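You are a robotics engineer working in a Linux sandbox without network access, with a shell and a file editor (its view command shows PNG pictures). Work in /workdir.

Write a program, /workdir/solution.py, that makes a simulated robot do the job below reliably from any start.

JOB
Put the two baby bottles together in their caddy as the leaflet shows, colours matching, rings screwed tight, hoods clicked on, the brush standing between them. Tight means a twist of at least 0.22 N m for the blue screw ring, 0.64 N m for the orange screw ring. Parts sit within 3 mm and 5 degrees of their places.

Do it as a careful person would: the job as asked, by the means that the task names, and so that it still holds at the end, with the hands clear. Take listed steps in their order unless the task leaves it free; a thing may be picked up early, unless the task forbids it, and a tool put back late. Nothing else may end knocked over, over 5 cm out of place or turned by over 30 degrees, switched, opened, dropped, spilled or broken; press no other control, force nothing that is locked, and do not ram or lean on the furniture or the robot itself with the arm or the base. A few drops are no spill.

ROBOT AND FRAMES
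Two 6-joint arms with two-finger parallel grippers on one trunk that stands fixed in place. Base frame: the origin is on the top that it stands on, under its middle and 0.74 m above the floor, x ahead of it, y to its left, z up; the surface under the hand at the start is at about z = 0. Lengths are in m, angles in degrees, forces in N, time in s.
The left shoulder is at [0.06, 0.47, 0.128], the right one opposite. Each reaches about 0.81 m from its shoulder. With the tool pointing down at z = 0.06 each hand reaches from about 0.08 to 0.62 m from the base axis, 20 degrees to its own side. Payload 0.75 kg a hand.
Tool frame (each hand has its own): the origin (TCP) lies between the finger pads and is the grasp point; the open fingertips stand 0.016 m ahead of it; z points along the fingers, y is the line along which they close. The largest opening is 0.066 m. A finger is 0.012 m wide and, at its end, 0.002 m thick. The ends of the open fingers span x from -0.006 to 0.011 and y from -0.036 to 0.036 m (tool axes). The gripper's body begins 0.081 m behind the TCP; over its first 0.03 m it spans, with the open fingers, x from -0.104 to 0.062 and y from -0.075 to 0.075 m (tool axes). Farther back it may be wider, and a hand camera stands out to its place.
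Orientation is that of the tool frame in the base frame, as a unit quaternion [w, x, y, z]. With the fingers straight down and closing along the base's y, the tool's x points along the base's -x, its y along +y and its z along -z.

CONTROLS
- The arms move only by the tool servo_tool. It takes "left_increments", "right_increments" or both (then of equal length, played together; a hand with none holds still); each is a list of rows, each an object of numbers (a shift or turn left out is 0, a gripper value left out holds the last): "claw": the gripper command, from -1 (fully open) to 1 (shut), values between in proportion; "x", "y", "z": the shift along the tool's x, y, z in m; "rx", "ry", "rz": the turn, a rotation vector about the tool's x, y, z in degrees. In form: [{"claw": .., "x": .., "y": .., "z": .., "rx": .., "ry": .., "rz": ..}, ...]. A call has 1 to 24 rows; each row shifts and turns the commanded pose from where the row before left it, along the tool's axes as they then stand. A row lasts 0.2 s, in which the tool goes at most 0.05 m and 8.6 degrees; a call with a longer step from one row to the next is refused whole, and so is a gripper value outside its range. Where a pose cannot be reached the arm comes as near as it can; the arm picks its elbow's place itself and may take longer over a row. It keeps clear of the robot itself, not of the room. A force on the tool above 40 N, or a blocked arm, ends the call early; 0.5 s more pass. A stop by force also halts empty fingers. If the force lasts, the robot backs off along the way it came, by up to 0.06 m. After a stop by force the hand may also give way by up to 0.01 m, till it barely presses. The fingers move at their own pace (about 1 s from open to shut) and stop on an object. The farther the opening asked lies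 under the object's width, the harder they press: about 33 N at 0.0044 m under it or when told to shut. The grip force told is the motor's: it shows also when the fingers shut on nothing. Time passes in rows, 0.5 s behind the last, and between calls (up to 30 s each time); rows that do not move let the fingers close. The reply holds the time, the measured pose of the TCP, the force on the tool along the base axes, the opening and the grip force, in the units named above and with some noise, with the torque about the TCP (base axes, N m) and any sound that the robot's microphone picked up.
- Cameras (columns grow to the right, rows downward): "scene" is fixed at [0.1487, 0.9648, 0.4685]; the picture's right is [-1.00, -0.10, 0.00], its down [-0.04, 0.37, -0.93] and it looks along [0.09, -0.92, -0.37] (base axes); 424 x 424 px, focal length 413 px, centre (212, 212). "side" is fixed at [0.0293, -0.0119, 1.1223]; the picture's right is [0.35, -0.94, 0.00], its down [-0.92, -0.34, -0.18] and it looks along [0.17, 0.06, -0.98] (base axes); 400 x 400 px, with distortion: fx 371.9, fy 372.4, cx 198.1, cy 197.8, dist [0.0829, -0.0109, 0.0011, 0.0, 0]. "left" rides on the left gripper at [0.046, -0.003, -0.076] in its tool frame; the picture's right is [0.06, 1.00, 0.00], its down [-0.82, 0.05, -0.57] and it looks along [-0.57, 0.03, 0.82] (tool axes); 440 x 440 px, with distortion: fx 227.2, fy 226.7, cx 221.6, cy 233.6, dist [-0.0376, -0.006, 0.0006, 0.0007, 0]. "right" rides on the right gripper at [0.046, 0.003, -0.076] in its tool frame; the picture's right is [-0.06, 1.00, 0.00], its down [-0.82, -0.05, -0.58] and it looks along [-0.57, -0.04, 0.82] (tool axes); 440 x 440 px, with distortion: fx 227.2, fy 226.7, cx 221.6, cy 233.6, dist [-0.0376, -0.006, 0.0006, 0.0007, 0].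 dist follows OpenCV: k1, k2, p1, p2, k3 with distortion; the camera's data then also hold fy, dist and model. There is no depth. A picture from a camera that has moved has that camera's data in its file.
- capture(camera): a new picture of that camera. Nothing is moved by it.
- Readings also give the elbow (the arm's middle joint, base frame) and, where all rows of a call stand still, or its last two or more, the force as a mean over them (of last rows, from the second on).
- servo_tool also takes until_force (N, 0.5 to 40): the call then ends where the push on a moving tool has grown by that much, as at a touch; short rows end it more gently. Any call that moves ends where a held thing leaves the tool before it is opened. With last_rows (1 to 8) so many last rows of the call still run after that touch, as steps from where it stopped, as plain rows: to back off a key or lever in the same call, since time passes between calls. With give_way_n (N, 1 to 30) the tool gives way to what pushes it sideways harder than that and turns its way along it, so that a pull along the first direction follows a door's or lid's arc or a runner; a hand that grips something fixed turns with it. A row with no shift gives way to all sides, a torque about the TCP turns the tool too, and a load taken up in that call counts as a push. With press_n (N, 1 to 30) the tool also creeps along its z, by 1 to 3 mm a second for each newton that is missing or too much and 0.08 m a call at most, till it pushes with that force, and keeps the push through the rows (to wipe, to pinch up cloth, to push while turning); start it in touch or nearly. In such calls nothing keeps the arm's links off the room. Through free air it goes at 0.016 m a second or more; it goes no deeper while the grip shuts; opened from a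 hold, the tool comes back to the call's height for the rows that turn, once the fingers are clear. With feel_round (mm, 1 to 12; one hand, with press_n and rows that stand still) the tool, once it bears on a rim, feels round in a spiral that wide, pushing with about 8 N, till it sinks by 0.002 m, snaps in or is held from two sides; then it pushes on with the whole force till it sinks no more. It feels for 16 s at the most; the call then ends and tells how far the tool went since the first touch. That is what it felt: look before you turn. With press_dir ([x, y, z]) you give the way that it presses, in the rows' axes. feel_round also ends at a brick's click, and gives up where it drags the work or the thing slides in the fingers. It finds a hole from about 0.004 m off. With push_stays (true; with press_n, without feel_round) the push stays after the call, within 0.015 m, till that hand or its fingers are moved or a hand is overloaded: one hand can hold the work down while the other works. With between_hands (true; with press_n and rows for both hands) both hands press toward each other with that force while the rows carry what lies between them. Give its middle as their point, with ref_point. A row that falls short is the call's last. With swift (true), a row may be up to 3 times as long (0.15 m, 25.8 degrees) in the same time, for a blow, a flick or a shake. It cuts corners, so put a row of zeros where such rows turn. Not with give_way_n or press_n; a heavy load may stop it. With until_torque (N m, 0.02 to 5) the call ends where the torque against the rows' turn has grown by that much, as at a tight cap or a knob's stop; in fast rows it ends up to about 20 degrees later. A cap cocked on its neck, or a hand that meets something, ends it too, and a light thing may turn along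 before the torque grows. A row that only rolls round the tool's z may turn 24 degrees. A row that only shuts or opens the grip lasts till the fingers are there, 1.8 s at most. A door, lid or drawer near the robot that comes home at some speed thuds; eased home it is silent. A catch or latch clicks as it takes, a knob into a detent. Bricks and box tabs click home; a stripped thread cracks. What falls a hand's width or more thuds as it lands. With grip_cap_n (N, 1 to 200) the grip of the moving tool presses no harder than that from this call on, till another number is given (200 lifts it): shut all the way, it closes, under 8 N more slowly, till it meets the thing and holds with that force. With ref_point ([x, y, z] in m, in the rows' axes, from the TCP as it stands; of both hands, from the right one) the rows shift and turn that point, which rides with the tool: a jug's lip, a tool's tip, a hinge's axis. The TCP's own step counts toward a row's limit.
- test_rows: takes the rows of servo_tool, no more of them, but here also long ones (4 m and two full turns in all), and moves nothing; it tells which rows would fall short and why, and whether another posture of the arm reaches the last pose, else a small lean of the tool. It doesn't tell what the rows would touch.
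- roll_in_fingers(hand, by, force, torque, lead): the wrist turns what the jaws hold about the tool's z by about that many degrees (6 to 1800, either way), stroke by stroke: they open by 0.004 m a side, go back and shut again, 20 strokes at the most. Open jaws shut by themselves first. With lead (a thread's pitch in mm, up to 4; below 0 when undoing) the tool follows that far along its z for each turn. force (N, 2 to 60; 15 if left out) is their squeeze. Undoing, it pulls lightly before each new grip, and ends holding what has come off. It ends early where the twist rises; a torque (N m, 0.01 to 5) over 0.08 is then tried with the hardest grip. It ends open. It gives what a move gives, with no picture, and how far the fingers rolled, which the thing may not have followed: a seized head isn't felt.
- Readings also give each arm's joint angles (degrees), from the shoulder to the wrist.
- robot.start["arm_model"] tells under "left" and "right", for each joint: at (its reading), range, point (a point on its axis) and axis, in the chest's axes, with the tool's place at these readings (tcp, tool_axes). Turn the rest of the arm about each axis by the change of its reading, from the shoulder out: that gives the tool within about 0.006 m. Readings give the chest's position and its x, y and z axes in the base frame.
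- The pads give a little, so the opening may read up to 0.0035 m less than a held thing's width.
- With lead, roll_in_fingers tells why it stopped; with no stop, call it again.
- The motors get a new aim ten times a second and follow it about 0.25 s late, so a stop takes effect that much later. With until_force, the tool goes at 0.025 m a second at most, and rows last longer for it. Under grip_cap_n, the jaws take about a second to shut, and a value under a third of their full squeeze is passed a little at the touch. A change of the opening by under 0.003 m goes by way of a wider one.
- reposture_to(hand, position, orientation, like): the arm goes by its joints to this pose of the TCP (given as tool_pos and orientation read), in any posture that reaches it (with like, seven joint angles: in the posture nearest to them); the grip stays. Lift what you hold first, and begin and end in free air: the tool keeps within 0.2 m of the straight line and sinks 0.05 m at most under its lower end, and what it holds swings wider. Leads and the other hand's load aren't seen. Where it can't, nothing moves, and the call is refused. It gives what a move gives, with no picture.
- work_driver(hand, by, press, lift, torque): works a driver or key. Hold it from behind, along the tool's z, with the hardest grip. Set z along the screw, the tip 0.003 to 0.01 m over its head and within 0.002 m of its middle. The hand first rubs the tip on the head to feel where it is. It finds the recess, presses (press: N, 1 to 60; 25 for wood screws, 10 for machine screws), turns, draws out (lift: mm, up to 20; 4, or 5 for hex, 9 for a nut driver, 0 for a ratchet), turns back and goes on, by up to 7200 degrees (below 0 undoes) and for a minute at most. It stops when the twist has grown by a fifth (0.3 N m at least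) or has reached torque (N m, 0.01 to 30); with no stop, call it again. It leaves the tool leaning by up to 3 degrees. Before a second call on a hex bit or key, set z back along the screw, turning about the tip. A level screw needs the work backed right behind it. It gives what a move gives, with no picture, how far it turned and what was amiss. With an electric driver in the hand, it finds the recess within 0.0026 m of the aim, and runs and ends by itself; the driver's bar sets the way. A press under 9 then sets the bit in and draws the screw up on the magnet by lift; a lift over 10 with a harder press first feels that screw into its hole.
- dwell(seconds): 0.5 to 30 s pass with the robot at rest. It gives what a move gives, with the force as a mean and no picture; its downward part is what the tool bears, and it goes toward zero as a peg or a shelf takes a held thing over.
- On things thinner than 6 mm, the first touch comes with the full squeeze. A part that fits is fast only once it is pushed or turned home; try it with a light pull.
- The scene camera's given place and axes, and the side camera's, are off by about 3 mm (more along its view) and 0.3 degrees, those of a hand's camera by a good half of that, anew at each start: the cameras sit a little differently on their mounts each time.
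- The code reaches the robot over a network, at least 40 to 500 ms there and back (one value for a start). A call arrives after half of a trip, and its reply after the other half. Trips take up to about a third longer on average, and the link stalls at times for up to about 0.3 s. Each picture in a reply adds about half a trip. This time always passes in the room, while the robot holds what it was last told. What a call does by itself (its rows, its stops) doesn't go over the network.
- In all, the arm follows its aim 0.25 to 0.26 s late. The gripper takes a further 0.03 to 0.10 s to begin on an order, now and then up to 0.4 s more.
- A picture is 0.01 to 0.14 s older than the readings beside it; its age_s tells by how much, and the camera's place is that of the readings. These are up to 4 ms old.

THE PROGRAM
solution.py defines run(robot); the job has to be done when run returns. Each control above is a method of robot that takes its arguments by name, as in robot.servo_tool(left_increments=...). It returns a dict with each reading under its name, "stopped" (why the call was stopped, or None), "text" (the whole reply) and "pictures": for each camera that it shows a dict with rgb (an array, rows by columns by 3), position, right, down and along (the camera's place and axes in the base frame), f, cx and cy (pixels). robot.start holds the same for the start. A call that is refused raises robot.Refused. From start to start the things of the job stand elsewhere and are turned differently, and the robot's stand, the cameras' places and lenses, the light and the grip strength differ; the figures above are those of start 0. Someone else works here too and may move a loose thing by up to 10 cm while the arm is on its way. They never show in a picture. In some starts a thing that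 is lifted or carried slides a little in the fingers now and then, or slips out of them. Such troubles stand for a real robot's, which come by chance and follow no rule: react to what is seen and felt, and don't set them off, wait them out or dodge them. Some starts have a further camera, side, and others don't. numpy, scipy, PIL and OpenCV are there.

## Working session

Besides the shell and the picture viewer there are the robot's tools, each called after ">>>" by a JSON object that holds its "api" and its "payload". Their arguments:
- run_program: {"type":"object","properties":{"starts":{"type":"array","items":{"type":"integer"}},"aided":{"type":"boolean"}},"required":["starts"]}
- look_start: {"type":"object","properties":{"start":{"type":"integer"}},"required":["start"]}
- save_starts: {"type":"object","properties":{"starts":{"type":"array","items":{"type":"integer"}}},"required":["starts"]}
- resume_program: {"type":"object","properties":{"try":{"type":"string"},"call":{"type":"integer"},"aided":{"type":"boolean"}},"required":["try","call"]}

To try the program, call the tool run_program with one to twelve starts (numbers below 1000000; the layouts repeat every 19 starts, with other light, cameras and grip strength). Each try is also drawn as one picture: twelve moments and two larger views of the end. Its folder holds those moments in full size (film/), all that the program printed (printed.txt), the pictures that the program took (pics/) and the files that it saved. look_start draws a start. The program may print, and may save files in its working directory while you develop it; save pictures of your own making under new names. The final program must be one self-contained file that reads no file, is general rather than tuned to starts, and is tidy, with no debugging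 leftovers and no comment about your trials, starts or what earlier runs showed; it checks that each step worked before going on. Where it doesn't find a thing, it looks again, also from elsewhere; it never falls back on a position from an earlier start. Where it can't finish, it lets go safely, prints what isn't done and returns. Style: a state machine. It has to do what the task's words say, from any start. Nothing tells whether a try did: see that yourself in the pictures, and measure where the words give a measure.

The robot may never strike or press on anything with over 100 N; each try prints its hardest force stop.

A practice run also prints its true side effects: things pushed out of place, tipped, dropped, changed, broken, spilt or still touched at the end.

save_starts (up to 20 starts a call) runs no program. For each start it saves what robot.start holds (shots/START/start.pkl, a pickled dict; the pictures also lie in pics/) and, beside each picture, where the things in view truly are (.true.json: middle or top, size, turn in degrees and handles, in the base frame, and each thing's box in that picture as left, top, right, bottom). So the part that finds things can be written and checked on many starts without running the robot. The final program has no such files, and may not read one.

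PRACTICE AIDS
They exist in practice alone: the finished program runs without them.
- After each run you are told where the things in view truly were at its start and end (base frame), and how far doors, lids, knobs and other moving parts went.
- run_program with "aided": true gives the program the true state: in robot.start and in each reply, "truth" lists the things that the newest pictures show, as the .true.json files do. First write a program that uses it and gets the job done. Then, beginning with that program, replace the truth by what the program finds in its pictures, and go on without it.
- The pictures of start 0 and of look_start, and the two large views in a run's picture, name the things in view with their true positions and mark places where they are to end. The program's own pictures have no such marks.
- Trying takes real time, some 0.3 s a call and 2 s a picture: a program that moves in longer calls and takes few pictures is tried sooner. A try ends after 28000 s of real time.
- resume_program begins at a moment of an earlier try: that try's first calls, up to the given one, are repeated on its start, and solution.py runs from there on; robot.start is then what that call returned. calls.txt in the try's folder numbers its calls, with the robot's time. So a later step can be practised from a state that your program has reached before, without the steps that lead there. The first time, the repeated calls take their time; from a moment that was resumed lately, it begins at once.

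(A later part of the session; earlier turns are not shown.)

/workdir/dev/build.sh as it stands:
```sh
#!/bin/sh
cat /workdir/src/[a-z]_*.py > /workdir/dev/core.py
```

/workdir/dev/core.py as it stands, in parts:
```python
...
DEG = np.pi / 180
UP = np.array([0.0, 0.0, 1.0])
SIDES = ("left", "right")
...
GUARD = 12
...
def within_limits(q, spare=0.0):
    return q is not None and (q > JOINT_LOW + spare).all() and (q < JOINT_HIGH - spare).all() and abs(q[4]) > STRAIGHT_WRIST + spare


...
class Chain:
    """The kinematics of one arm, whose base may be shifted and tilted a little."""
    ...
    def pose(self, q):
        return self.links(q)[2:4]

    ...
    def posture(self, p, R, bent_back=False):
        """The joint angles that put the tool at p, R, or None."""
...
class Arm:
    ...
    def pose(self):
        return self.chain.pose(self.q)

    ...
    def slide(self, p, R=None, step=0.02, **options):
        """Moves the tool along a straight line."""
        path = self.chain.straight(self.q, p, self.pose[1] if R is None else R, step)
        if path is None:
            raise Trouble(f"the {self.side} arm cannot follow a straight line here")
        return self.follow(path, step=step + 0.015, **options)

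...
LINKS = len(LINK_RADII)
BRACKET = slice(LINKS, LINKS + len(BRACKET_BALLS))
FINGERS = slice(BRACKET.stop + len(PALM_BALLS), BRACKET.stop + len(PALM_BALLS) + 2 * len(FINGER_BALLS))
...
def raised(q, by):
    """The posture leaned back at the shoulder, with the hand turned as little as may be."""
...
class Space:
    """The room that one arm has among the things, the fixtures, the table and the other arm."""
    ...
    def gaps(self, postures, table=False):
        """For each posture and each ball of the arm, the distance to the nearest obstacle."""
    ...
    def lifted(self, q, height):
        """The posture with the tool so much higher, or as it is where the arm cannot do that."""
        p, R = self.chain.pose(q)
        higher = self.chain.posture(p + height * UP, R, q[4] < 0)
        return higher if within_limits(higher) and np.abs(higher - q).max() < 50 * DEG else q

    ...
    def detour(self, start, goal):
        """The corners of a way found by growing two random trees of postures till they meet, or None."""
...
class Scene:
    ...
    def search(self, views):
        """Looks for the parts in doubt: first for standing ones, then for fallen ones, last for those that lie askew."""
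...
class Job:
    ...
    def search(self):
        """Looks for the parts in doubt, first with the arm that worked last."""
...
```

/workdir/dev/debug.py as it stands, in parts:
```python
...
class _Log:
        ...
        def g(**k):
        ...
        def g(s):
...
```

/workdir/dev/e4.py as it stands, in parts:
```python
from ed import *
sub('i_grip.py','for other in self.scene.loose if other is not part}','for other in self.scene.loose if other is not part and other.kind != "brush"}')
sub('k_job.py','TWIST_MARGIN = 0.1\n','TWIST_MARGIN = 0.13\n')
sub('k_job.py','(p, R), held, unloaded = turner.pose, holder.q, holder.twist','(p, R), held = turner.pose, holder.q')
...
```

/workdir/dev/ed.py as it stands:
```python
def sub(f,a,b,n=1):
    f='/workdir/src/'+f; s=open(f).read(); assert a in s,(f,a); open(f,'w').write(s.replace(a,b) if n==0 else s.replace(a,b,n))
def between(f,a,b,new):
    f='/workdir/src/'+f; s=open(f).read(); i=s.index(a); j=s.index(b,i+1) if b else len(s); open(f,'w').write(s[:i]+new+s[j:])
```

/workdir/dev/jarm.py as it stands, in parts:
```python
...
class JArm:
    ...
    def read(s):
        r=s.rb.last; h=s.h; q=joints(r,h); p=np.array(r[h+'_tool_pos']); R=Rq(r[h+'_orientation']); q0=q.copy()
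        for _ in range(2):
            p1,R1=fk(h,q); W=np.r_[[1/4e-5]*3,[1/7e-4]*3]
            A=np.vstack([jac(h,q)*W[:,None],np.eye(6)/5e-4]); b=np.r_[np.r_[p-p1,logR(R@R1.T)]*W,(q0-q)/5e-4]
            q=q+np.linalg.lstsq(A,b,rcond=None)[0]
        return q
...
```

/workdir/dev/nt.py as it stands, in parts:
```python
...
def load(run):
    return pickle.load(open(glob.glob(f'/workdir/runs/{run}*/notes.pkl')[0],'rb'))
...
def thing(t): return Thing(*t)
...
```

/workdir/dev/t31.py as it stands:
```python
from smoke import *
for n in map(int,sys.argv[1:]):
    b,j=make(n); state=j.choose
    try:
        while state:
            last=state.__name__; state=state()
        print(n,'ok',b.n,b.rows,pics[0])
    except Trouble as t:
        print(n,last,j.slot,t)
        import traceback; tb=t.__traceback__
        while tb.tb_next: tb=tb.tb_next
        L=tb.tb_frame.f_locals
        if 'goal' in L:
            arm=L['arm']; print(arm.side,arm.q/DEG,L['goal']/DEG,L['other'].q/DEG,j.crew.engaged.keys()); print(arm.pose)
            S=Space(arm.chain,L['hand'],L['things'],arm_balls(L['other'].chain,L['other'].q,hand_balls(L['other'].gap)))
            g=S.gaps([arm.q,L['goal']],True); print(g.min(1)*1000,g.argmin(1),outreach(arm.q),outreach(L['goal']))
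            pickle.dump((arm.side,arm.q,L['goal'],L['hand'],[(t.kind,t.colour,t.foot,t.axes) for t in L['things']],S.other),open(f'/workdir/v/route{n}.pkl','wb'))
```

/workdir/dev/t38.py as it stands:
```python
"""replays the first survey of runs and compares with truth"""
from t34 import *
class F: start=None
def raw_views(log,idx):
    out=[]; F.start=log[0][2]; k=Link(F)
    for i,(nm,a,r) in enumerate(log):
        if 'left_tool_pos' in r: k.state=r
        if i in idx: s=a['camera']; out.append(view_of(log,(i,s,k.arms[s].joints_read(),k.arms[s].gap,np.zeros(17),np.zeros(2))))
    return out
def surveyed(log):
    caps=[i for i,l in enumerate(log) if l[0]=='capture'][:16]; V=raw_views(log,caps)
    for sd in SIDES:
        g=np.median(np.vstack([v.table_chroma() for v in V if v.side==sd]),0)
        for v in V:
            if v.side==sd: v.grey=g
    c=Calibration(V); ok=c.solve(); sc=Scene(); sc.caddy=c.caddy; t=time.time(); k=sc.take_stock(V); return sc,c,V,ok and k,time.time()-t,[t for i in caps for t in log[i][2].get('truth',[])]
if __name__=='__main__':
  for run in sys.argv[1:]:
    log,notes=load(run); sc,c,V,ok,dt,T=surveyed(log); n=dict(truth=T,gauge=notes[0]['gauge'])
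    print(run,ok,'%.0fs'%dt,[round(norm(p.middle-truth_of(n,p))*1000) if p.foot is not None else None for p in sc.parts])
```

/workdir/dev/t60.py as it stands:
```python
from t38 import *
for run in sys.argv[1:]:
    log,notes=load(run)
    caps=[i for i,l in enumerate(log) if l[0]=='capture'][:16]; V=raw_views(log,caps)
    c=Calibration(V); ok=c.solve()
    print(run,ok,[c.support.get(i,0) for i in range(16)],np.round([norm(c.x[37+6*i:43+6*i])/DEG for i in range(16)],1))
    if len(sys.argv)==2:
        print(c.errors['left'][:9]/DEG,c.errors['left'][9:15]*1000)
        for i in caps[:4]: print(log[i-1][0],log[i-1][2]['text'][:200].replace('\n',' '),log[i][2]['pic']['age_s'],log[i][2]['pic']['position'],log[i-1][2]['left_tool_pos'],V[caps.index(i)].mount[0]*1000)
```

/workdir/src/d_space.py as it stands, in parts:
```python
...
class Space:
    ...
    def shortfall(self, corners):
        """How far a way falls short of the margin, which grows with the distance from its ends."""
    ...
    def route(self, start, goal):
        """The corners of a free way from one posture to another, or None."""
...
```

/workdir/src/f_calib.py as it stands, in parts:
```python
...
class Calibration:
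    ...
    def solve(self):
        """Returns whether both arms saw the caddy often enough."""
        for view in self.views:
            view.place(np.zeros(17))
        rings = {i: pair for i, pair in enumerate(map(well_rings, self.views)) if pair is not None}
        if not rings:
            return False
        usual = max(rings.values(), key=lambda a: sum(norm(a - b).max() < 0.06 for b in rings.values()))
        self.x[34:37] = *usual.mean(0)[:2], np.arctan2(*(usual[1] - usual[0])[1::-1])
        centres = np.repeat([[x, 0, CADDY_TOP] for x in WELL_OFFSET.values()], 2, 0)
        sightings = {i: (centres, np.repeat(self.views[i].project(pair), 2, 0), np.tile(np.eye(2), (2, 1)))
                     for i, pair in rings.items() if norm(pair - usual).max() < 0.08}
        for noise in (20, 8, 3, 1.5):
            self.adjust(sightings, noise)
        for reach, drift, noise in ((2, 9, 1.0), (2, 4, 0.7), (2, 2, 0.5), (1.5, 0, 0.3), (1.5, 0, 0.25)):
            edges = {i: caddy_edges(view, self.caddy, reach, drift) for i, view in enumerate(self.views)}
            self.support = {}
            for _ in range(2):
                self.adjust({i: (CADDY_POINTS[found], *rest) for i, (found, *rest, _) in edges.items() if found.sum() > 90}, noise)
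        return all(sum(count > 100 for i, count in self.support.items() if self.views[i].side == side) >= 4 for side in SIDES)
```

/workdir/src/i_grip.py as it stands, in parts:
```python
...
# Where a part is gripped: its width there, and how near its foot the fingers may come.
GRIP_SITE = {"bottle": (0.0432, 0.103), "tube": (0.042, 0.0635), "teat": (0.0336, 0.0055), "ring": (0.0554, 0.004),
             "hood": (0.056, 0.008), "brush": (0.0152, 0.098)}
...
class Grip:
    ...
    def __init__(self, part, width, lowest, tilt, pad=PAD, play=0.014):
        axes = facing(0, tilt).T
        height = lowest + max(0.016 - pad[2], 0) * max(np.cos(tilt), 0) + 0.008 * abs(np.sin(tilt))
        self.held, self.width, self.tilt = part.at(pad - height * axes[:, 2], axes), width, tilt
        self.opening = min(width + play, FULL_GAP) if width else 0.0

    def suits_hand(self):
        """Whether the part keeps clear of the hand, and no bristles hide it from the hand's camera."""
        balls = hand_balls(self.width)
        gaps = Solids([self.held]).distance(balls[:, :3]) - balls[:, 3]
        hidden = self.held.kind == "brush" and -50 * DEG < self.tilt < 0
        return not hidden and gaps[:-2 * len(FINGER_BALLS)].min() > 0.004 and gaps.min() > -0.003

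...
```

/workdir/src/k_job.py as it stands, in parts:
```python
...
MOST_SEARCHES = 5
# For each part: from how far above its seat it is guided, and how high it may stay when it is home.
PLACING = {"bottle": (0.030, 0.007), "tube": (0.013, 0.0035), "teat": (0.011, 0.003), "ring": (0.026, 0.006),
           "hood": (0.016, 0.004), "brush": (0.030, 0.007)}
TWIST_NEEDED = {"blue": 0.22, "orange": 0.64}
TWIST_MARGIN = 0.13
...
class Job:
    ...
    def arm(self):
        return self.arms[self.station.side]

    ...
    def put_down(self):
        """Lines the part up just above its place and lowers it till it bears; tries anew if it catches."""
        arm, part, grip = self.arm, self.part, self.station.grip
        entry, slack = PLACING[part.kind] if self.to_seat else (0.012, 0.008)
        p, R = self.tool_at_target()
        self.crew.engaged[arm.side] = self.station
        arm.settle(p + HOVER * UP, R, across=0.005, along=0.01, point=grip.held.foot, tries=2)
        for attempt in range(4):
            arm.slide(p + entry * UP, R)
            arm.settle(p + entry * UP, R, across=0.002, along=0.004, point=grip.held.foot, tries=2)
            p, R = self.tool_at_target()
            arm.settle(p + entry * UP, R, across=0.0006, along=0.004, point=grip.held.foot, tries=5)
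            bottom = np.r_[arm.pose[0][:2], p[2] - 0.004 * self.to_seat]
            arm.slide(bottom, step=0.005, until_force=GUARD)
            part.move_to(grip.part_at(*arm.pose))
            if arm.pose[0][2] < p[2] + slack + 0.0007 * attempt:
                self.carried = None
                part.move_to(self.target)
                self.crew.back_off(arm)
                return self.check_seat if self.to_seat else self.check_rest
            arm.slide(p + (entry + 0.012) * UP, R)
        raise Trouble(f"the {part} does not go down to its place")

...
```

```bash
cd /workdir/dev; export OMP_NUM_THREADS=1 OPENBLAS_NUM_THREADS=1; cat > e1.py <<'E'
from ed import *
sub('f_calib.py','in ((2, 9, 1.0), (2, 4, 0.7), (2, 2, 0.5), (1.5, 0, 0.3), (1.5, 0, 0.25)):','in [(2, 9, 1.0)] * 3 + [(2, 4, 0.7), (2, 2, 0.5), (1.5, 0, 0.3), (1.5, 0, 0.25)]:')
E
python3 e1.py; cd ..; sh dev/build.sh; cd dev; python3 - <<'E' > /tmp/runs.txt
import glob
seen={}
for f in sorted(glob.glob('/workdir/runs/0[23]*_start*/notes.pkl')):
    r=f.split('/')[3]; seen[r.split('start')[1]]=r
print(*seen.values())
E
wc -w /tmp/runs.txt; (tr ' ' '\n' < /tmp/runs.txt | xargs -P2 -n 8 python3 t60.py 2>&1) | python3 -c "
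import sys,re
for l in sys.stdin:
    m=re.match(r'(\S+) (\w+) \[(.*?)\] \[(.*)\]',l)
    if m: s=sorted(map(int,m.group(3).split(','))); print(m.group(1),m.group(2),s[:3],max(map(float,m.group(4).split())),end=' | ')
    else: print(l[:100])
"
```

```text
39 /tmp/runs.txt
027_start0 True [225, 235, 240] 0.1 | 027_start1 True [189, 211, 240] 0.1 | 027_start2 True [210, 214, 224] 0.1 | 027_start3 True [209, 212, 237] 0.1 | 029_start10 True [230, 234, 243] 0.1 | 029_start11 True [219, 220, 222] 0.1 | 030_start12 True [241, 259, 261] 0.1 | 030_start13 True [197, 227, 234] 0.2 | 030_start14 True [167, 214, 229] 0.1 | 030_start15 True [230, 241, 256] 0.2 | 030_start4 True [192, 205, 208] 0.1 | 029_start5 True [191, 196, 200] 0.1 | 029_start6 True [176, 222, 235] 0.1 | 029_start7 True [159, 200, 206] 0.1 | 029_start8 True [227, 237, 252] 0.1 | 029_start9 True [215, 219, 241] 0.0 | 030_start16 True [217, 217, 233] 0.2 | 030_start17 True [218, 226, 244] 0.1 | 030_start18 True [178, 190, 206] 0.2 | 031_start19 True [249, 249, 253] 0.1 | 031_start20 True [219, 232, 256] 0.1 | 031_start21 True [209, 231, 235] 0.1 | 031_start22 True [188, 204, 224] 0.1 | 031_start23 True [168, 187, 196] 0.1 | 031_start24 True [197, 199, 205] 0.1 | 031_start27 True [243, 249, 251] 0.1 | 031_start28 True [242, 256, 264] 0.1 | 033_start25 True [188, 224, 228] 0.1 | 033_start26 True [220, 227, 229] 0.1 | 033_start29 True [218, 228, 243] 0.1 | 033_start30 True [187, 212, 239] 0.1 | 033_start31 True [215, 223, 234] 0.1 | 033_start32 True [175, 199, 212] 0.2 | 033_start33 True [187, 215, 229] 0.1 | 033_start34 True [219, 229, 252] 0.1 | 033_start35 True [224, 239, 243] 0.2 | 033_start36 True [212, 214, 225] 0.1 | 033_start37 True [172, 199, 216] 0.2 | 033_start57 True [181, 196, 203] 0.1 | 
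```

```bash
cd /workdir/dev; export OMP_NUM_THREADS=1 OPENBLAS_NUM_THREADS=1; cat > e1.py <<'E'
from ed import *
sub('f_calib.py','>= 4 for side in SIDES)','>= 6 for side in SIDES)')
between('k_job.py','# For each part: from how far above','TWIST_NEEDED','''# For each part: from how far above its seat it is guided, and how far above it may be let go at the first and the last try.
PLACING = {"bottle": (0.030, 0.007, 0.009), "tube": (0.013, 0.0035, 0.013), "teat": (0.011, 0.003, 0.005),
           "ring": (0.026, 0.006, 0.008), "hood": (0.016, 0.004, 0.006), "brush": (0.030, 0.007, 0.009)}
PLACING_ASIDE = (0.012, 0.008, 0.010)
''')
sub('k_job.py','entry, slack = PLACING[part.kind] if self.to_seat else (0.012, 0.008)','entry, *slacks = PLACING[part.kind] if self.to_seat else PLACING_ASIDE')
sub('k_job.py','for attempt in range(4):','for slack in np.linspace(*slacks, 4):')
sub('k_job.py','p[2] + slack + 0.0007 * attempt:','p[2] + slack:')
sub('i_grip.py','0.008 * abs(np.sin(tilt))','0.007 * abs(np.sin(tilt))')
sub('i_grip.py','"tube": (0.042, 0.0635)','"tube": (0.042, 0.063)')
E
python3 e1.py; cd ..; sh dev/build.sh; cd dev; sed -i 's/03[0-2]/033/' t53.py; cat t53.py; python3 t53.py | tail -30;  python3 t31.py 8 12 6
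```

```text
from nt import *
import re
for f in sorted(glob.glob('/workdir/runs/03[01]_*/notes.pkl')):
    log,notes=pickle.load(open(f,'rb')); txt=open(f.replace('notes.pkl','out.txt')).read()
    for m in re.finditer(r"^tighten  \[call (\d+).*?'(\w+)'\)\n((?:.*\n)*?)choose  \[call (\d+)",txt,re.M):
        a,b=int(m[1]),int(m[4]); L=log[a:b]; side=re.search(r'twist (\w+)',m[3])
        if not side: continue
        side=side[1]; o=OTHER[side]
        i0=[i for i,(n,k,r) in enumerate(L) if any(x.get('claw',0)>.99 for x in k.get(side+'_increments',[]))][0]
        i1=[i for i,(n,k,r) in enumerate(L) if any(x.get('claw',0)>.99 for x in k.get(o+'_increments',[]))][0]
        i2=[i for i,(n,k,r) in enumerate(L) if i>i1 and any('claw' in x for x in k.get(o+'_increments',[])) and k[o+'_increments'][0]['claw']<.99][-1]
        rest=np.array([r[side+'_ft_torque'][2] for n,k,r in L[i0:i1]]); H=[(r[side+'_ft_torque'][2],r[o+'_ft_torque'][2]) for n,k,r in L[i1:i2] if o+'_increments' in k]
        H=np.array(H); top=H[:-3][-3:]
        print(f.split('/')[-2][4:],m[2][0],side[0],'rest n=%d mean %.2f sd %.3f'%(len(rest),rest.mean(),rest.std()),'first %.2f'%H[0,0],'last H',-top[:,0],'T',top[:,1],'n',len(H))
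print([k for k in L[i1+3][2] if k.startswith('left')])
start12 b l rest n=7 mean 0.01 sd 0.020 first -0.02 last H [0.19 0.28 0.31] T [0.31 0.33 0.37] n 55
start12 o l rest n=6 mean 0.00 sd 0.015 first -0.02 last H [0.56 0.68 0.81] T [0.66 0.73 0.85] n 10
start14 b l rest n=5 mean -0.02 sd 0.020 first -0.05 last H [0.36 0.33 0.47] T [0.43 0.4  0.41] n 11
start14 o r rest n=7 mean 0.04 sd 0.026 first -0.01 last H [0.49 0.54 0.75] T [0.55 0.66 0.8 ] n 9
start15 b l rest n=8 mean -0.01 sd 0.018 first 0.06 last H [-0.06  0.18  0.3 ] T [-0.06  0.25  0.3 ] n 6
start15 o r rest n=8 mean -0.04 sd 0.034 first -0.07 last H [0.64 0.76 0.83] T [0.75 0.79 0.85] n 12
start16 b l rest n=9 mean -0.01 sd 0.026 first -0.05 last H [0.3  0.31 0.45] T [0.34 0.36 0.4 ] n 10
start16 o r rest n=11 mean -0.04 sd 0.022 first -0.02 last H [0.71 0.7  0.93] T [0.75 0.87 0.89] n 10
start17 b l rest n=6 mean -0.01 sd 0.019 first -0.06 last H [0.3  0.35 0.46] T [0.37 0.39 0.44] n 11
start17 o r rest n=6 mean 0.03 sd 0.024 first -0.04 last H [0.71 0.76 0.93] T [0.75 0.87 0.88] n 11
start18 b l rest n=4 mean 0.00 sd 0.028 first -0.05 last H [0.17 0.3  0.37] T [0.29 0.35 0.4 ] n 8
start18 o r rest n=8 mean -0.04 sd 0.012 first -0.11 last H [0.7  0.84 1.  ] T [0.69 0.88 1.02] n 100
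start4 b l rest n=6 mean -0.01 sd 0.021 first -0.03 last H [0.26 0.31 0.41] T [0.32 0.34 0.39] n 27
start4 o l rest n=6 mean 0.05 sd 0.020 first 0.05 last H [0.58 0.59 0.71] T [0.58 0.69 0.74] n 8
start19 b l rest n=5 mean 0.01 sd 0.015 first -0.14 last H [0.43 0.42 0.85] T [0.44 0.43 0.91] n 13
start19 o r rest n=8 mean 0.05 sd 0.015 first -0.01 last H [0.66 0.64 0.8 ] T [0.74 0.69 0.87] n 10
start20 b l rest n=7 mean -0.02 sd 0.021 first 0.00 last H [0.26 0.28 0.4 ] T [0.33 0.36 0.41] n 9
start20 o r rest n=6 mean 0.01 sd 0.024 first -0.04 last H [0.73 0.76 0.88] T [0.78 0.84 0.87] n 13
start21 b l rest n=5 mean -0.01 sd 0.014 first -0.02 last H [0.33 0.32 0.47] T [0.39 0.4  0.42] n 11
start21 o r rest n=7 mean -0.01 sd 0.018 first -0.02 last H [0.57 0.69 0.79] T [0.57 0.71 0.84] n 9
start24 b l rest n=4 mean -0.01 sd 0.015 first 0.05 last H [0.15 0.26 0.33] T [0.25 0.27 0.3 ] n 16
start24 o r rest n=9 mean -0.03 sd 0.026 first -0.11 last H [0.52 0.65 0.78] T [0.65 0.81 0.81] n 75
start27 b l rest n=6 mean 0.03 sd 0.026 first -0.09 last H [0.33 0.38 0.54] T [0.42 0.48 0.56] n 12
start27 o r rest n=5 mean -0.01 sd 0.012 first -0.11 last H [0.79 0.82 0.98] T [0.94 0.94 0.96] n 14
['left_tool_pos', 'left_orientation', 'left_ft_force', 'left_mean force', 'left_ft_torque', 'left_finger_gap', 'left_gripper_force', 'left_joint angles', 'left_elbow', "left joints allow a turn about the tool's z of"]
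8 ok 460 2295 65
12 carry ('brush', None) the right arm finds no free way
right [36.61 21.83 83.   64.6  51.09 92.38] [ 84.2   43.78  46.55 -59.98  98.09 -84.97] [  0.09 -25.88  95.65   0.09 100.03  -0.29] dict_keys([])
(array([ 0.43, -0.02,  0.21]), array([[-0.03,  1.  , -0.  ],
       [ 0.48,  0.01,  0.88],
       [ 0.88,  0.02, -0.48]]))
[17.63 24.56] [65  0] 0.45682352982095753 0.5505407817190622
6 ok 472 2411 211
```

```bash
cd /workdir/dev; export OMP_NUM_THREADS=1 OPENBLAS_NUM_THREADS=1; cat t31.py; sed -i 's/03\[01\]_/033_/' t53.py; python3 t53.py | cut -c1-130
```

```text
from smoke import *
for n in map(int,sys.argv[1:]):
    b,j=make(n); state=j.choose
    try:
        while state:
            last=state.__name__; state=state()
        print(n,'ok',b.n,b.rows,pics[0])
    except Trouble as t:
        print(n,last,j.slot,t)
        import traceback; tb=t.__traceback__
        while tb.tb_next: tb=tb.tb_next
        L=tb.tb_frame.f_locals
        if 'goal' in L:
            arm=L['arm']; print(arm.side,arm.q/DEG,L['goal']/DEG,L['other'].q/DEG,j.crew.engaged.keys()); print(arm.pose)
            S=Space(arm.chain,L['hand'],L['things'],arm_balls(L['other'].chain,L['other'].q,hand_balls(L['other'].gap)))
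            g=S.gaps([arm.q,L['goal']],True); print(g.min(1)*1000,g.argmin(1),outreach(arm.q),outreach(L['goal']))
            pickle.dump((arm.side,arm.q,L['goal'],L['hand'],[(t.kind,t.colour,t.foot,t.axes) for t in L['things']],S.other),open(f'/workdir/v/route{n}.pkl','wb'))
start25 b l rest n=5 mean 0.01 sd 0.017 first 0.05 last H [0.34 0.33 0.37] T [0.27 0.37 0.37] n 12
start25 o r rest n=8 mean -0.02 sd 0.015 first 0.02 last H [0.71 0.74 0.79] T [0.77 0.86 0.81] n 16
start26 b l rest n=10 mean -0.01 sd 0.023 first 0.03 last H [0.33 0.32 0.35] T [0.37 0.37 0.38] n 12
start26 o r rest n=5 mean 0.01 sd 0.022 first -0.02 last H [0.58 0.65 0.77] T [0.65 0.67 0.78] n 12
start29 b l rest n=10 mean 0.02 sd 0.013 first -0.02 last H [0.34 0.28 0.38] T [0.34 0.36 0.36] n 12
start29 o r rest n=7 mean 0.04 sd 0.018 first 0.02 last H [0.72 0.69 0.82] T [0.7  0.82 0.83] n 15
start30 b l rest n=6 mean 0.03 sd 0.022 first -0.09 last H [0.29 0.25 0.4 ] T [0.43 0.39 0.38] n 11
start30 o r rest n=7 mean -0.02 sd 0.020 first -0.03 last H [0.67 0.75 0.77] T [0.78 0.81 0.86] n 14
start32 b l rest n=8 mean 0.01 sd 0.015 first -0.09 last H [0.3  0.33 0.37] T [0.29 0.35 0.4 ] n 11
start32 o r rest n=5 mean 0.03 sd 0.018 first -0.01 last H [0.76 0.74 0.79] T [0.81 0.86 0.89] n 16
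start33 b l rest n=6 mean -0.01 sd 0.023 first -0.08 last H [0.34 0.34 0.37] T [0.34 0.38 0.41] n 10
start33 o r rest n=8 mean -0.00 sd 0.035 first -0.06 last H [0.64 0.73 0.83] T [0.71 0.83 0.9 ] n 13
start34 b l rest n=6 mean -0.01 sd 0.027 first -0.04 last H [0.29 0.33 0.43] T [0.31 0.4  0.43] n 13
start34 o r rest n=10 mean -0.02 sd 0.024 first 0.02 last H [0.74 0.75 0.81] T [0.82 0.85 0.93] n 13
start35 b l rest n=6 mean 0.03 sd 0.020 first -0.02 last H [0.29 0.33 0.36] T [0.34 0.34 0.38] n 10
start35 o r rest n=7 mean -0.01 sd 0.016 first -0.02 last H [0.62 0.75 0.77] T [0.73 0.78 0.84] n 15
start36 b l rest n=6 mean 0.03 sd 0.031 first -0.06 last H [0.22 0.33 0.39] T [0.33 0.34 0.31] n 10
start36 o r rest n=8 mean 0.01 sd 0.024 first 0.05 last H [0.73 0.75 0.79] T [0.75 0.81 0.81] n 13
start37 b l rest n=5 mean -0.01 sd 0.022 first -0.01 last H [0.29 0.3  0.36] T [0.32 0.29 0.38] n 10
start37 o r rest n=8 mean -0.02 sd 0.029 first 0.05 last H [0.72 0.75 0.8 ] T [0.73 0.83 0.83] n 78
start57 b l rest n=12 mean -0.00 sd 0.029 first 0.09 last H [0.33 0.34 0.4 ] T [0.36 0.4  0.41] n 14
start57 o r rest n=7 mean 0.02 sd 0.025 first -0.10 last H [0.75 0.7  0.83] T [0.84 0.82 0.9 ] n 17
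['left_tool_pos', 'left_orientation', 'left_ft_force', 'left_mean force', 'left_ft_torque', 'left_finger_gap', 'left_gripper_force
```

```bash
cd /workdir/dev; export OMP_NUM_THREADS=1 OPENBLAS_NUM_THREADS=1; cat > t62.py <<'E'
from nt import *
side,a,b,hand,T,other=pickle.load(open('/workdir/v/route12.pkl','rb'))
S=Space(Chain(side),hand,[thing(t) for t in T],other)
for t in T: print(t[0],t[1],t[2]*1000)
for q in (a,b): print(S.chain.pose(q), S.gaps([q],True).min(), S.gaps([q],True).argmin())
for h in (.05,.1): print(S.lifted(a,h)/DEG,S.lifted(b,h)/DEG)
for w in ([a,S.lifted(a,.1)],[a,raised(a,18*DEG)],[b,S.lifted(b,.1)],[b,raised(b,18*DEG)],[S.lifted(a,.1),S.lifted(b,.1)],[raised(a,32*DEG),raised(b,32*DEG)]):
    P=np.linspace(*w,12); g=S.gaps(P,True); print(g.min(1)*1000,g.argmin(1))
print(LINKS,BRACKET,FINGERS)
t=time.time(); print(S.detour(a,b),time.time()-t)
E
python3 t62.py
```

```text
caddy bottle [290.  30.   0.]
stand wood [427. -18.   0.]
leaflet leaflet [611.   2.   0.]
bottle blue [302.98  96.75   8.  ]
bottle orange [277.02 -36.75   8.  ]
tube green [277.02 -36.75  64.  ]
tube green [302.98  96.75  64.  ]
teat cream [302.98  96.75 135.  ]
teat cream [277.02 -36.75 135.  ]
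ring blue [302.98  96.75 116.  ]
ring orange [277.02 -36.75 116.  ]
hood blue [302.98  96.75 136.  ]
hood orange [277.02 -36.75 136.  ]
(array([ 0.43, -0.02,  0.21]), array([[-0.03,  1.  , -0.  ],
       [ 0.48,  0.01,  0.88],
       [ 0.88,  0.02, -0.48]])) 0.01762939443588257 65
(array([0.28, 0.03, 0.2 ]), array([[ 0.48, -0.26,  0.84],
       [-0.13, -0.96, -0.23],
       [ 0.87,  0.  , -0.49]])) 0.024557905197143556 0
[ 36.61  20.    76.12  58.85  55.23 101.96] [ 84.2   45.55  33.69 -61.83 103.5  -94.85]
[ 36.61  19.74  66.97  53.9   60.46 111.23] [ 84.2   43.78  46.55 -59.98  98.09 -84.97]
[17.63 27.04 36.38 45.67 48.03 48.35 48.68 49.   49.32 49.64 49.96 50.27] [65 65 65 65  0  0  0  0  0  0  0  0]
[17.63 29.48 41.1  52.49 57.12 59.39 61.52 63.52 58.33 51.28 51.06 52.72] [65 65 65 65  0  0  0  0 66 65 65 65]
[24.56 24.56 24.56 24.56 24.56 24.56 24.56 24.56 24.56 24.56 24.56 24.56] [0 0 0 0 0 0 0 0 0 0 0 0]
[ 24.56  21.51  18.3   11.83   5.32  -1.2   -7.67 -12.84 -13.6   -3.51   6.72  16.68] [ 0  0 68 67 66 65 65 65 65 65 65 65]
[ 50.27  46.56  42.62  38.46  31.19  16.19  11.34   5.99   0.34 -13.05   6.29  24.56] [ 0  0  0  0 76 76 76 47 65 65 65  0]
[76.38 65.26 56.89 55.12 55.51 55.16 53.34 51.32 51.7  57.27 64.21 61.82] [ 0 65 65 65 65 65 65 65 65 65  0  0]
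10 slice(10, 15, None) slice(35, 65, None)
None 4.281949281692505
```

```bash
cd /workdir/dev; export OMP_NUM_THREADS=1 OPENBLAS_NUM_THREADS=1; cat > e1.py <<'E'
from ed import *
between('d_space.py','    def lifted(self, q, height):','    def route(','''    def exits(self, q):
        """Postures to which the tool can be lifted or drawn back from this one."""
        p, R = self.chain.pose(q)
        shifts = [0.05 * UP, 0.1 * UP, 0.15 * UP, 0.1 * R[:, 2] * [-1, -1, 0]]
        postures = [self.chain.posture(p + shift, R, q[4] < 0) for shift in shifts]
        return [raised(q, 18 * DEG)] + [other for other in postures if within_limits(other) and np.abs(other - q).max() < 50 * DEG]

''')
between('d_space.py','        lifted = [[self.lifted','        for by in lifts[1:]:','''        options += itertools.product(self.exits(start), self.exits(goal))
''')
E
python3 e1.py; cd ..; sh dev/build.sh; cd dev; python3 - <<'E'
from nt import *
side,a,b,hand,T,other=pickle.load(open('/workdir/v/route12.pkl','rb'))
S=Space(Chain(side),hand,[thing(t) for t in T],other); t=time.time(); w=S.route(a,b); print(w and (np.array(w)/DEG, S.shortfall([a]+w)),time.time()-t, len(S.exits(b)))
E
(python3 t31.py 0 1 2 3 4 5 6 7 8 9 > /tmp/s1.txt 2>&1 &  python3 t31.py 10 11 12 13 14 15 16 17 18 > /tmp/s2.txt 2>&1; wait); cat /tmp/s1.txt /tmp/s2.txt
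```

```text
None 4.244121789932251 3
0 ok 449 2374 66
1 ok 449 2236 131
2 ok 453 2294 196
3 ok 438 2285 262
4 ok 439 2296 328
5 ok 457 2397 394
6 ok 472 2411 478
7 ok 437 2273 544
8 ok 461 2300 609
9 ok 453 2384 675
10 ok 442 2334 66
11 ok 453 2356 132
12 carry ('brush', None) the right arm finds no free way
right [36.61 21.83 83.   64.6  51.09 92.38] [ 84.2   43.78  46.55 -59.98  98.09 -84.97] [  0.09 -25.88  95.65   0.09 100.03  -0.29] dict_keys([])
(array([ 0.43, -0.02,  0.21]), array([[-0.03,  1.  , -0.  ],
       [ 0.48,  0.01,  0.88],
       [ 0.88,  0.02, -0.48]]))
[17.63 24.56] [65  0] 0.456823529820957 0.5505407817190604
13 ok 440 2286 260
14 ok 445 2335 326
15 ok 440 2333 392
16 ok 451 2317 457
17 ok 453 2424 523
18 ok 433 2269 589
```

```bash
cd /workdir; cat > dev/t63.py <<'E'
import glob,re,collections,sys
S=collections.defaultdict(list)
for f in sorted(glob.glob('/workdir/runs/0[23]*_start*/out.txt')):
    if f.split('/')[3][:3]<'029': continue
    L=open(f).read().splitlines()
    for i,l in enumerate(L):
        m=re.match(r'  plan (\w+) (\w+) (\w+) tilt (-?\d+) cost (\S+) seat',l)
        if m and m[2] in sys.argv[1:]:
            j=i+1; res=[]
            while j<len(L) and not L[j].startswith('choose'):
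                t=re.search(r'lowered .* left (\S+)',L[j])
                if t: res.append(round(float(t[1])))
                j+=1
            if res: S[m[2],int(m[4])].append((f.split('/')[3][9:],m[5],res))
for k in sorted(S):
    print(k,len(S[k]),'first-try',sum(len(r[2])==1 for r in S[k]),'costs',sorted(r[1] for r in S[k])[::3],[(r[0],r[2]) for r in S[k] if len(r[2])>1])
E
python3 dev/t63.py brush tube teat bottle ring hood | cut -c1-330
```

```text
('bottle', -75) 2 first-try 2 costs ['1.5'] []
('bottle', -60) 1 first-try 0 costs ['1.6'] [('23', [16, 16, 0])]
('bottle', 0) 58 first-try 54 costs ['0.2', '0.3', '0.3', '0.3', '0.3', '0.3', '0.3', '0.3', '0.3', '0.3', '0.3', '0.3', '0.3', '0.4', '0.4', '0.4', '0.4', '0.4', '0.4', '0.6'] [('12', [20, 2]), ('24', [19, 2]), ('29', [20, 20, 14, 0]), ('57', [20, 1])]
('bottle', 10) 1 first-try 1 costs ['0.6'] []
('bottle', 20) 1 first-try 1 costs ['0.9'] []
('bottle', 75) 1 first-try 1 costs ['1.7'] []
('bottle', 105) 3 first-try 1 costs ['3.2'] [('20', [18, 2]), ('27', [12, -1])]
('brush', -75) 1 first-try 1 costs ['2.9'] []
('brush', -60) 2 first-try 2 costs ['2.2'] []
('brush', -10) 9 first-try 7 costs ['1.7', '1.8', '1.9'] [('15', [22, 0]), ('57', [22, 22, 20, 20, 18, 14, 24, 30, 42, -1])]
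('brush', 0) 9 first-try 8 costs ['0.8', '1.3', '1.8'] [('24', [21, 21, 20, 21, 21, 21, 21, 21, 21, 21, -1])]
('brush', 60) 1 first-try 0 costs ['2.6'] [('57', [22, 22, 0])]
('brush', 75) 1 first-try 0 costs ['2.0'] [('20', [21, 0])]
('brush', 90) 1 first-try 0 costs ['2.2'] [('19', [20, 19, -2])]
('hood', -20) 1 first-try 1 costs ['0.9'] []
('hood', -10) 3 first-try 3 costs ['0.6'] []
('hood', 0) 38 first-try 38 costs ['0.3', '0.4', '0.4', '0.4', '0.4', '0.4', '0.4', '0.4', '0.5', '0.5', '0.5', '0.5', '0.5'] []
('hood', 10) 2 first-try 2 costs ['0.7'] []
('hood', 20) 1 first-try 1 costs ['0.9'] []
('hood', 105) 1 first-try 1 costs ['1.6'] []
('ring', -20) 3 first-try 1 costs ['0.9'] [('26', [21, 17, 4]), ('29', [9, 3])]
('ring', -10) 2 first-try 2 costs ['0.8'] []
('ring', 0) 47 first-try 46 costs ['0.3', '0.4', '0.4', '0.4', '0.5', '0.5', '0.5', '0.5', '0.5', '0.6', '0.6', '0.6', '0.6', '0.7', '0.7', '0.7'] [('14', [11, 0])]
('ring', 10) 1 first-try 1 costs ['0.7'] []
('teat', -90) 1 first-try 1 costs ['1.9'] []
('teat', -20) 6 first-try 6 costs ['0.8', '0.9'] []
('teat', -10) 6 first-try 6 costs ['0.7', '0.9'] []
('teat', 0) 51 first-try 50 costs ['0.1', '0.4', '0.4', '0.5', '0.5', '0.5', '0.5', '0.5', '0.5', '0.5', '0.5', '0.6', '0.6', '0.6', '0.6', '0.6', '0.7'] [('13', [3, 4, 3, 3, 3, 3])]
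('teat', 20) 1 first-try 1 costs ['0.9'] []
('tube', -75) 5 first-try 5 costs ['1.2', '1.5'] []
('tube', -60) 3 first-try 3 costs ['1.2'] []
('tube', -45) 4 first-try 4 costs ['1.3', '2.9'] []
('tube', -10) 1 first-try 1 costs ['0.8'] []
('tube', 0) 32 first-try 32 costs ['0.2', '0.3', '0.4', '0.4', '0.4', '0.4', '0.4', '0.5', '0.5', '0.5', '0.6'] []
('tube', 10) 10 first-try 10 costs ['0.5', '0.6', '0.7', '0.8'] []
('tube', 20) 3 first-try 3 costs ['0.9'] []
('tube', 30) 4 first-try 3 costs ['0.9', '3.0'] [('31', [6, 1])]
('tube', 45) 3 first-try 3 costs ['1.4'] []
('tube', 60) 2 first-try 1 costs ['1.3'] [('22', [4, 5, 5])]
('tube', 75) 2 first-try 1 costs ['1.2'] [('25', [6, 7, 7, 8, 7, 7, 7, 7, 7, 7, 7, 7, -3])]
```

```bash
cd /workdir; awk '/plan purple brush .* tilt 0/{f=1} f{print; n++} n>70{exit}' runs/031_start24/out.txt | grep -v "STOP" | cut -c1-150 | head -48; grep -B12 -A14 "teat does not go" runs/030_start13/out.txt | grep -v STOP | cut -c1-150
```

```text
  plan purple brush right tilt 0 cost 0.9 seat [387.0, -159.7, 81.8]
approach  [call 581 pic 102 t=1182 real 2422] ('brush', None)
    confirm pic 103 sup 0.23 shift [-1.7, 2.7, 0.0] err [-1.6, 3.7, -0.2] tilt 0.3/0
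    confirm pic 105 sup 0.53 shift [0.2, 0.3, -0.0] err [0.3, 1.3, -0.2] tilt 1.0/0
grasp  [call 591 pic 105 t=1202 real 2453] ('brush', None)
    confirm pic 106 sup 0.19 shift [1.5, -1.3, 0.0] err [1.9, -0.1, -0.2] tilt 0.9/0
    gap 0.0146 foot in tool [3.3, -0.0, 113.1]
carry  [call 595 pic 106 t=1209 real 2463] ('brush', None)
    597 heard: thud
   CHAOS drop purple brush row 1 [333.3, -128.0, 242.2]
  TROUBLE chaos
recover  [call 598 pic 106 t=1214 real 2472] ('brush', None)
choose  [call 598 pic 106 t=1214 real 2472] 
search  [call 598 pic 106 t=1214 real 2472] ('brush', None)
    caddy 1235/1352 [0.0, -0.3] 0.05
choose  [call 616 pic 114 t=1251 real 2535] 
  plan purple brush right tilt 0 cost 1.5 seat [387.3, -158.9, 81.8]
approach  [call 616 pic 114 t=1251 real 2536] ('brush', None)
    confirm pic 115 sup 0.31 shift [-0.6, 2.4, 0.0] err [-1.1, 3.1, -0.2] tilt 0.5/0
    confirm pic 117 sup 0.68 shift [0.2, 0.5, 0.0] err [-0.4, 1.3, -0.2] tilt 0.9/0
grasp  [call 626 pic 117 t=1274 real 2570] ('brush', None)
    confirm pic 118 sup 0.43 shift [-0.5, 1.3, 0.0] err [-0.8, 2.6, -0.2] tilt 1.0/0
    gap 0.0144 foot in tool [2.0, -0.0, 113.1]
carry  [call 631 pic 118 t=1282 real 2583] ('brush', None)
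put_down  [call 633 pic 118 t=1287 real 2594] ('brush', None)
    held pic 119 sup 0.44 shift [-0.5, 0.1, -0.0] swing 0.8 gap 0.0143 err [0.2, 1.7, -0.4] tilt 1.0/1
    caddy 71/73 [0.2, 0.2] 0.03
    held pic 120 sup 0.36 shift [-0.4, 0.2, 0.0] swing -0.0 gap 0.0143 err [-0.1, 1.3, 0.0] tilt 0.4/2
    caddy 34/34 [0.1, 0.3] -0.08
    lowered [-0.7, 3.6, -9.8] left 21.2 foot off [-0.0, 5.7, 21.2] F [-1.   0.4  2.4]
    held pic 121 sup 0.26 shift [-1.6, 0.0, 0.0] swing -1.2 gap 0.0143 err [-0.1, 1.7, 0.1] tilt 1.3/6
    caddy 36/38 [0.0, 0.6] 0.17
    lowered [-1.7, -0.2, -9.0] left 21.4 foot off [-1.8, -0.7, 21.4] F [-1.1 -2.6  0. ]
    held pic 122 sup 0.19 shift [-1.4, -0.0, -0.0] swing -0.8 gap 0.0143 err [0.3, 0.8, -0.6] tilt 0.9/7
    caddy 34/35 [0.1, 0.5] -0.03
    lowered [-1.7, 3.9, -10.2] left 20.1 foot off [-1.2, 7.4, 20.2] F [0.4 0.1 1.4]
    held pic 123 sup 0.10 shift [-1.0, 0.2, -0.0] swing -0.3 gap 0.0144 err [0.1, 1.4, -1.0] tilt 0.4/10
    caddy 30/31 [0.1, 0.7] -0.11
    lowered [-0.7, 2.0, -8.5] left 20.7 foot off [-1.1, 1.8, 20.7] F [-0.8 -0.6 -0.4]
  TROUBLE the purple brush does not go down to its place
recover  [call 665 pic 123 t=1336 real 2697] ('brush', None)
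carry  [call 665 pic 123 t=1336 real 2697] ('brush', None)
put_down  [call 668 pic 123 t=1344 real 2713] ('brush', None)
    held pic 124 sup 0.02 shift [0.5, -0.2, -0.0] swing -0.3 gap 0.0144 err [-2.3, -3.3, -1.6] tilt 1.7/13
    caddy 94/99 [-0.1, -0.1] -0.12
    held pic 125 sup 0.01 shift [0.8, 0.0, 0.1] swing 1.4 gap 0.0144 err [-2.6, -3.7, -1.6] tilt 1.6/11
    caddy 51/59 [-0.3, 0.2] 0.09
    lowered [-0.9, -3.0, -9.8] left 20.6 foot off [-0.9, -2.9, 20.6] F [-1.4 -2.9 -1.2]
    held pic 52 sup 0.69 shift [-0.2, -1.3, -0.4] swing -0.3 gap 0.0322 err [0.3, 1.3, 2.6] tilt 0.3/2
    caddy 75/84 [-0.1, -0.2] -0.01
    lowered [0.6, -2.0, -7.6] left 3.5 foot off [0.7, -2.0, 3.5] F [-0.9  1.3 -0.8]
    held pic 53 sup 0.69 shift [0.2, -1.5, 0.2] swing -0.1 gap 0.0322 err [0.7, 1.7, 2.6] tilt 0.3/2
    caddy 81/85 [0.0, 0.3] 0.06
    lowered [0.2, -1.3, -7.0] left 3.4 foot off [0.3, -1.3, 3.4] F [-0.1 -0.4 12.2]
    held pic 54 sup 0.72 shift [0.2, -1.4, 0.0] swing -0.0 gap 0.0322 err [0.4, 1.1, 3.4] tilt 0.2/3
    caddy 81/87 [-0.0, -0.0] -0.10
    lowered [0.3, -1.9, -7.1] left 3.3 foot off [0.4, -2.1, 3.2] F [ 0.2 -0.4 13.1]
  TROUBLE the cream teat does not go down to its place
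recover  [call 205 pic 54 t=373 real 669] ('teat', 'blue')
carry  [call 205 pic 54 t=373 real 669] ('teat', 'blue')
put_down  [call 208 pic 54 t=377 real 677] ('teat', 'blue')
    held pic 55 sup 0.63 shift [-0.3, -1.5, -0.1] swing 0.0 gap 0.0322 err [-1.0, 1.0, 2.6] tilt 0.3/2
    caddy 80/80 [-0.8, -0.2] 0.05
    held pic 56 sup 0.70 shift [-0.1, -1.3, 0.1] swing -0.1 gap 0.0322 err [0.1, 1.8, 2.4] tilt 0.7/2
    caddy 80/85 [0.9, 0.3] 0.08
    lowered [0.7, -2.6, -8.4] left 3.2 foot off [0.6, -3.5, 3.1] F [ 0.2 -0.2 11.9]
    held pic 57 sup 0.69 shift [0.3, -1.2, 0.2] swing -0.1 gap 0.0322 err [0.2, 1.5, 2.5] tilt 0.2/2
    caddy 82/88 [-0.1, -0.1] -0.05
    lowered [0.8, -2.3, -7.5] left 2.9 foot off [0.7, -2.1, 2.9] F [ 0.5 -1.2 12.1]
check_seat  [call 224 pic 57 t=399 real 723] ('teat', 'blue')
    caddy 323/338 [-0.7, -0.8] -0.10
    in_seat pic 59 sup 0.74 shift [-0.5, 0.1, 1.8] err [-0.5, -0.2, 1.8] tilt 0.7/0
```

```bash
cd /workdir/dev; export OMP_NUM_THREADS=1 OPENBLAS_NUM_THREADS=1; cat > e1.py <<'E'
from ed import *
sub('i_grip.py','-50 * DEG < self.tilt < 0','-50 * DEG < self.tilt < -15 * DEG')
sub('k_job.py','''            bottom = np.r_[arm.pose[0][:2], p[2] - 0.004 * self.to_seat]
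            arm.slide(bottom, step=0.005, until_force=GUARD)
''','''            for height in (entry / 2, -0.004 * self.to_seat):
                arm.slide(np.r_[arm.pose[0][:2], p[2] + height], step=0.005, until_force=GUARD)
                if arm.pose[0][2] > p[2] + height + 0.004:
                    break
''')
E
python3 e1.py; cd ..; sh dev/build.sh; cd dev; grep -n "step == 0.005" debug.py; cat chaos.py; cat mk.sh; python3 t31.py 12 0
```

```text
83:        if step == 0.005: _say('    lowered', _mm(s.pose[0] - p0), 'left', _mm(s.pose[0][2] - p[2] - .004), 'foot off', _mm(_J.station.grip.part_at(*s.pose).foot - _J.target.foot), 'F', np.round(s.force, 1))

_CAP = 7000; _TROUBLES = 26
def _hook(job):
    rng = np.random.default_rng(int(abs(job.crew.link.state['left_tool_pos'][0]) * 1e4 + job.crew.link.state['pictures']['left']['rgb'].sum()))
    tried, armed, go, send = set(), [None], Crew.go, Arm.send
    def go2(s, arm, goal, carried=None, grip=None, unseen=()):
        if carried and job.slot not in tried:
            tried.add(job.slot)
            if rng.random() < _P: armed[0] = arm
        try: go(s, arm, goal, carried, grip, unseen)
        finally: armed[0] = None
    def send2(s, rows, **o):
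        if armed[0] is s and len(rows) > 4:
            armed[0] = None; k = int(min(rng.integers(1, 12), len(rows) - 3)); part = rows[:k + 2]
            part[k] = dict(part[k], claw=float(max(1 - 2 * (s.gap + 0.007) / FULL_GAP, -1)))
            send(s, part); s.gap_asked = None; s.set_gap(0); s.aim, s.aim_known = s.joints_read() + s.sag, False
            _say('   CHAOS drop', job.part, 'row', k, _mm(s.pose[0])); raise Trouble('chaos')
        return send(s, rows, **o)
    Crew.go, Arm.send = go2, send2
_P = 0.5
#!/bin/sh
# development build: sources + appendix (+ optional hook file)
sh /workdir/dev/build.sh; cat /workdir/dev/core.py /workdir/dev/debug.py "$@" > /workdir/solution.py
12 carry ('brush', None) the right arm finds no free way
right [36.61 21.83 83.   64.6  51.09 92.38] [ 84.2   43.78  46.55 -59.98  98.09 -84.97] [  0.09 -25.9   95.64   0.09 100.04  -0.29] dict_keys([])
(array([ 0.43, -0.02,  0.21]), array([[-0.03,  1.  , -0.  ],
       [ 0.48,  0.01,  0.88],
       [ 0.88,  0.02, -0.48]]))
[17.63 24.56] [65  0] 0.4568240114521882 0.5505403769190247
0 ok 454 2306 128
```

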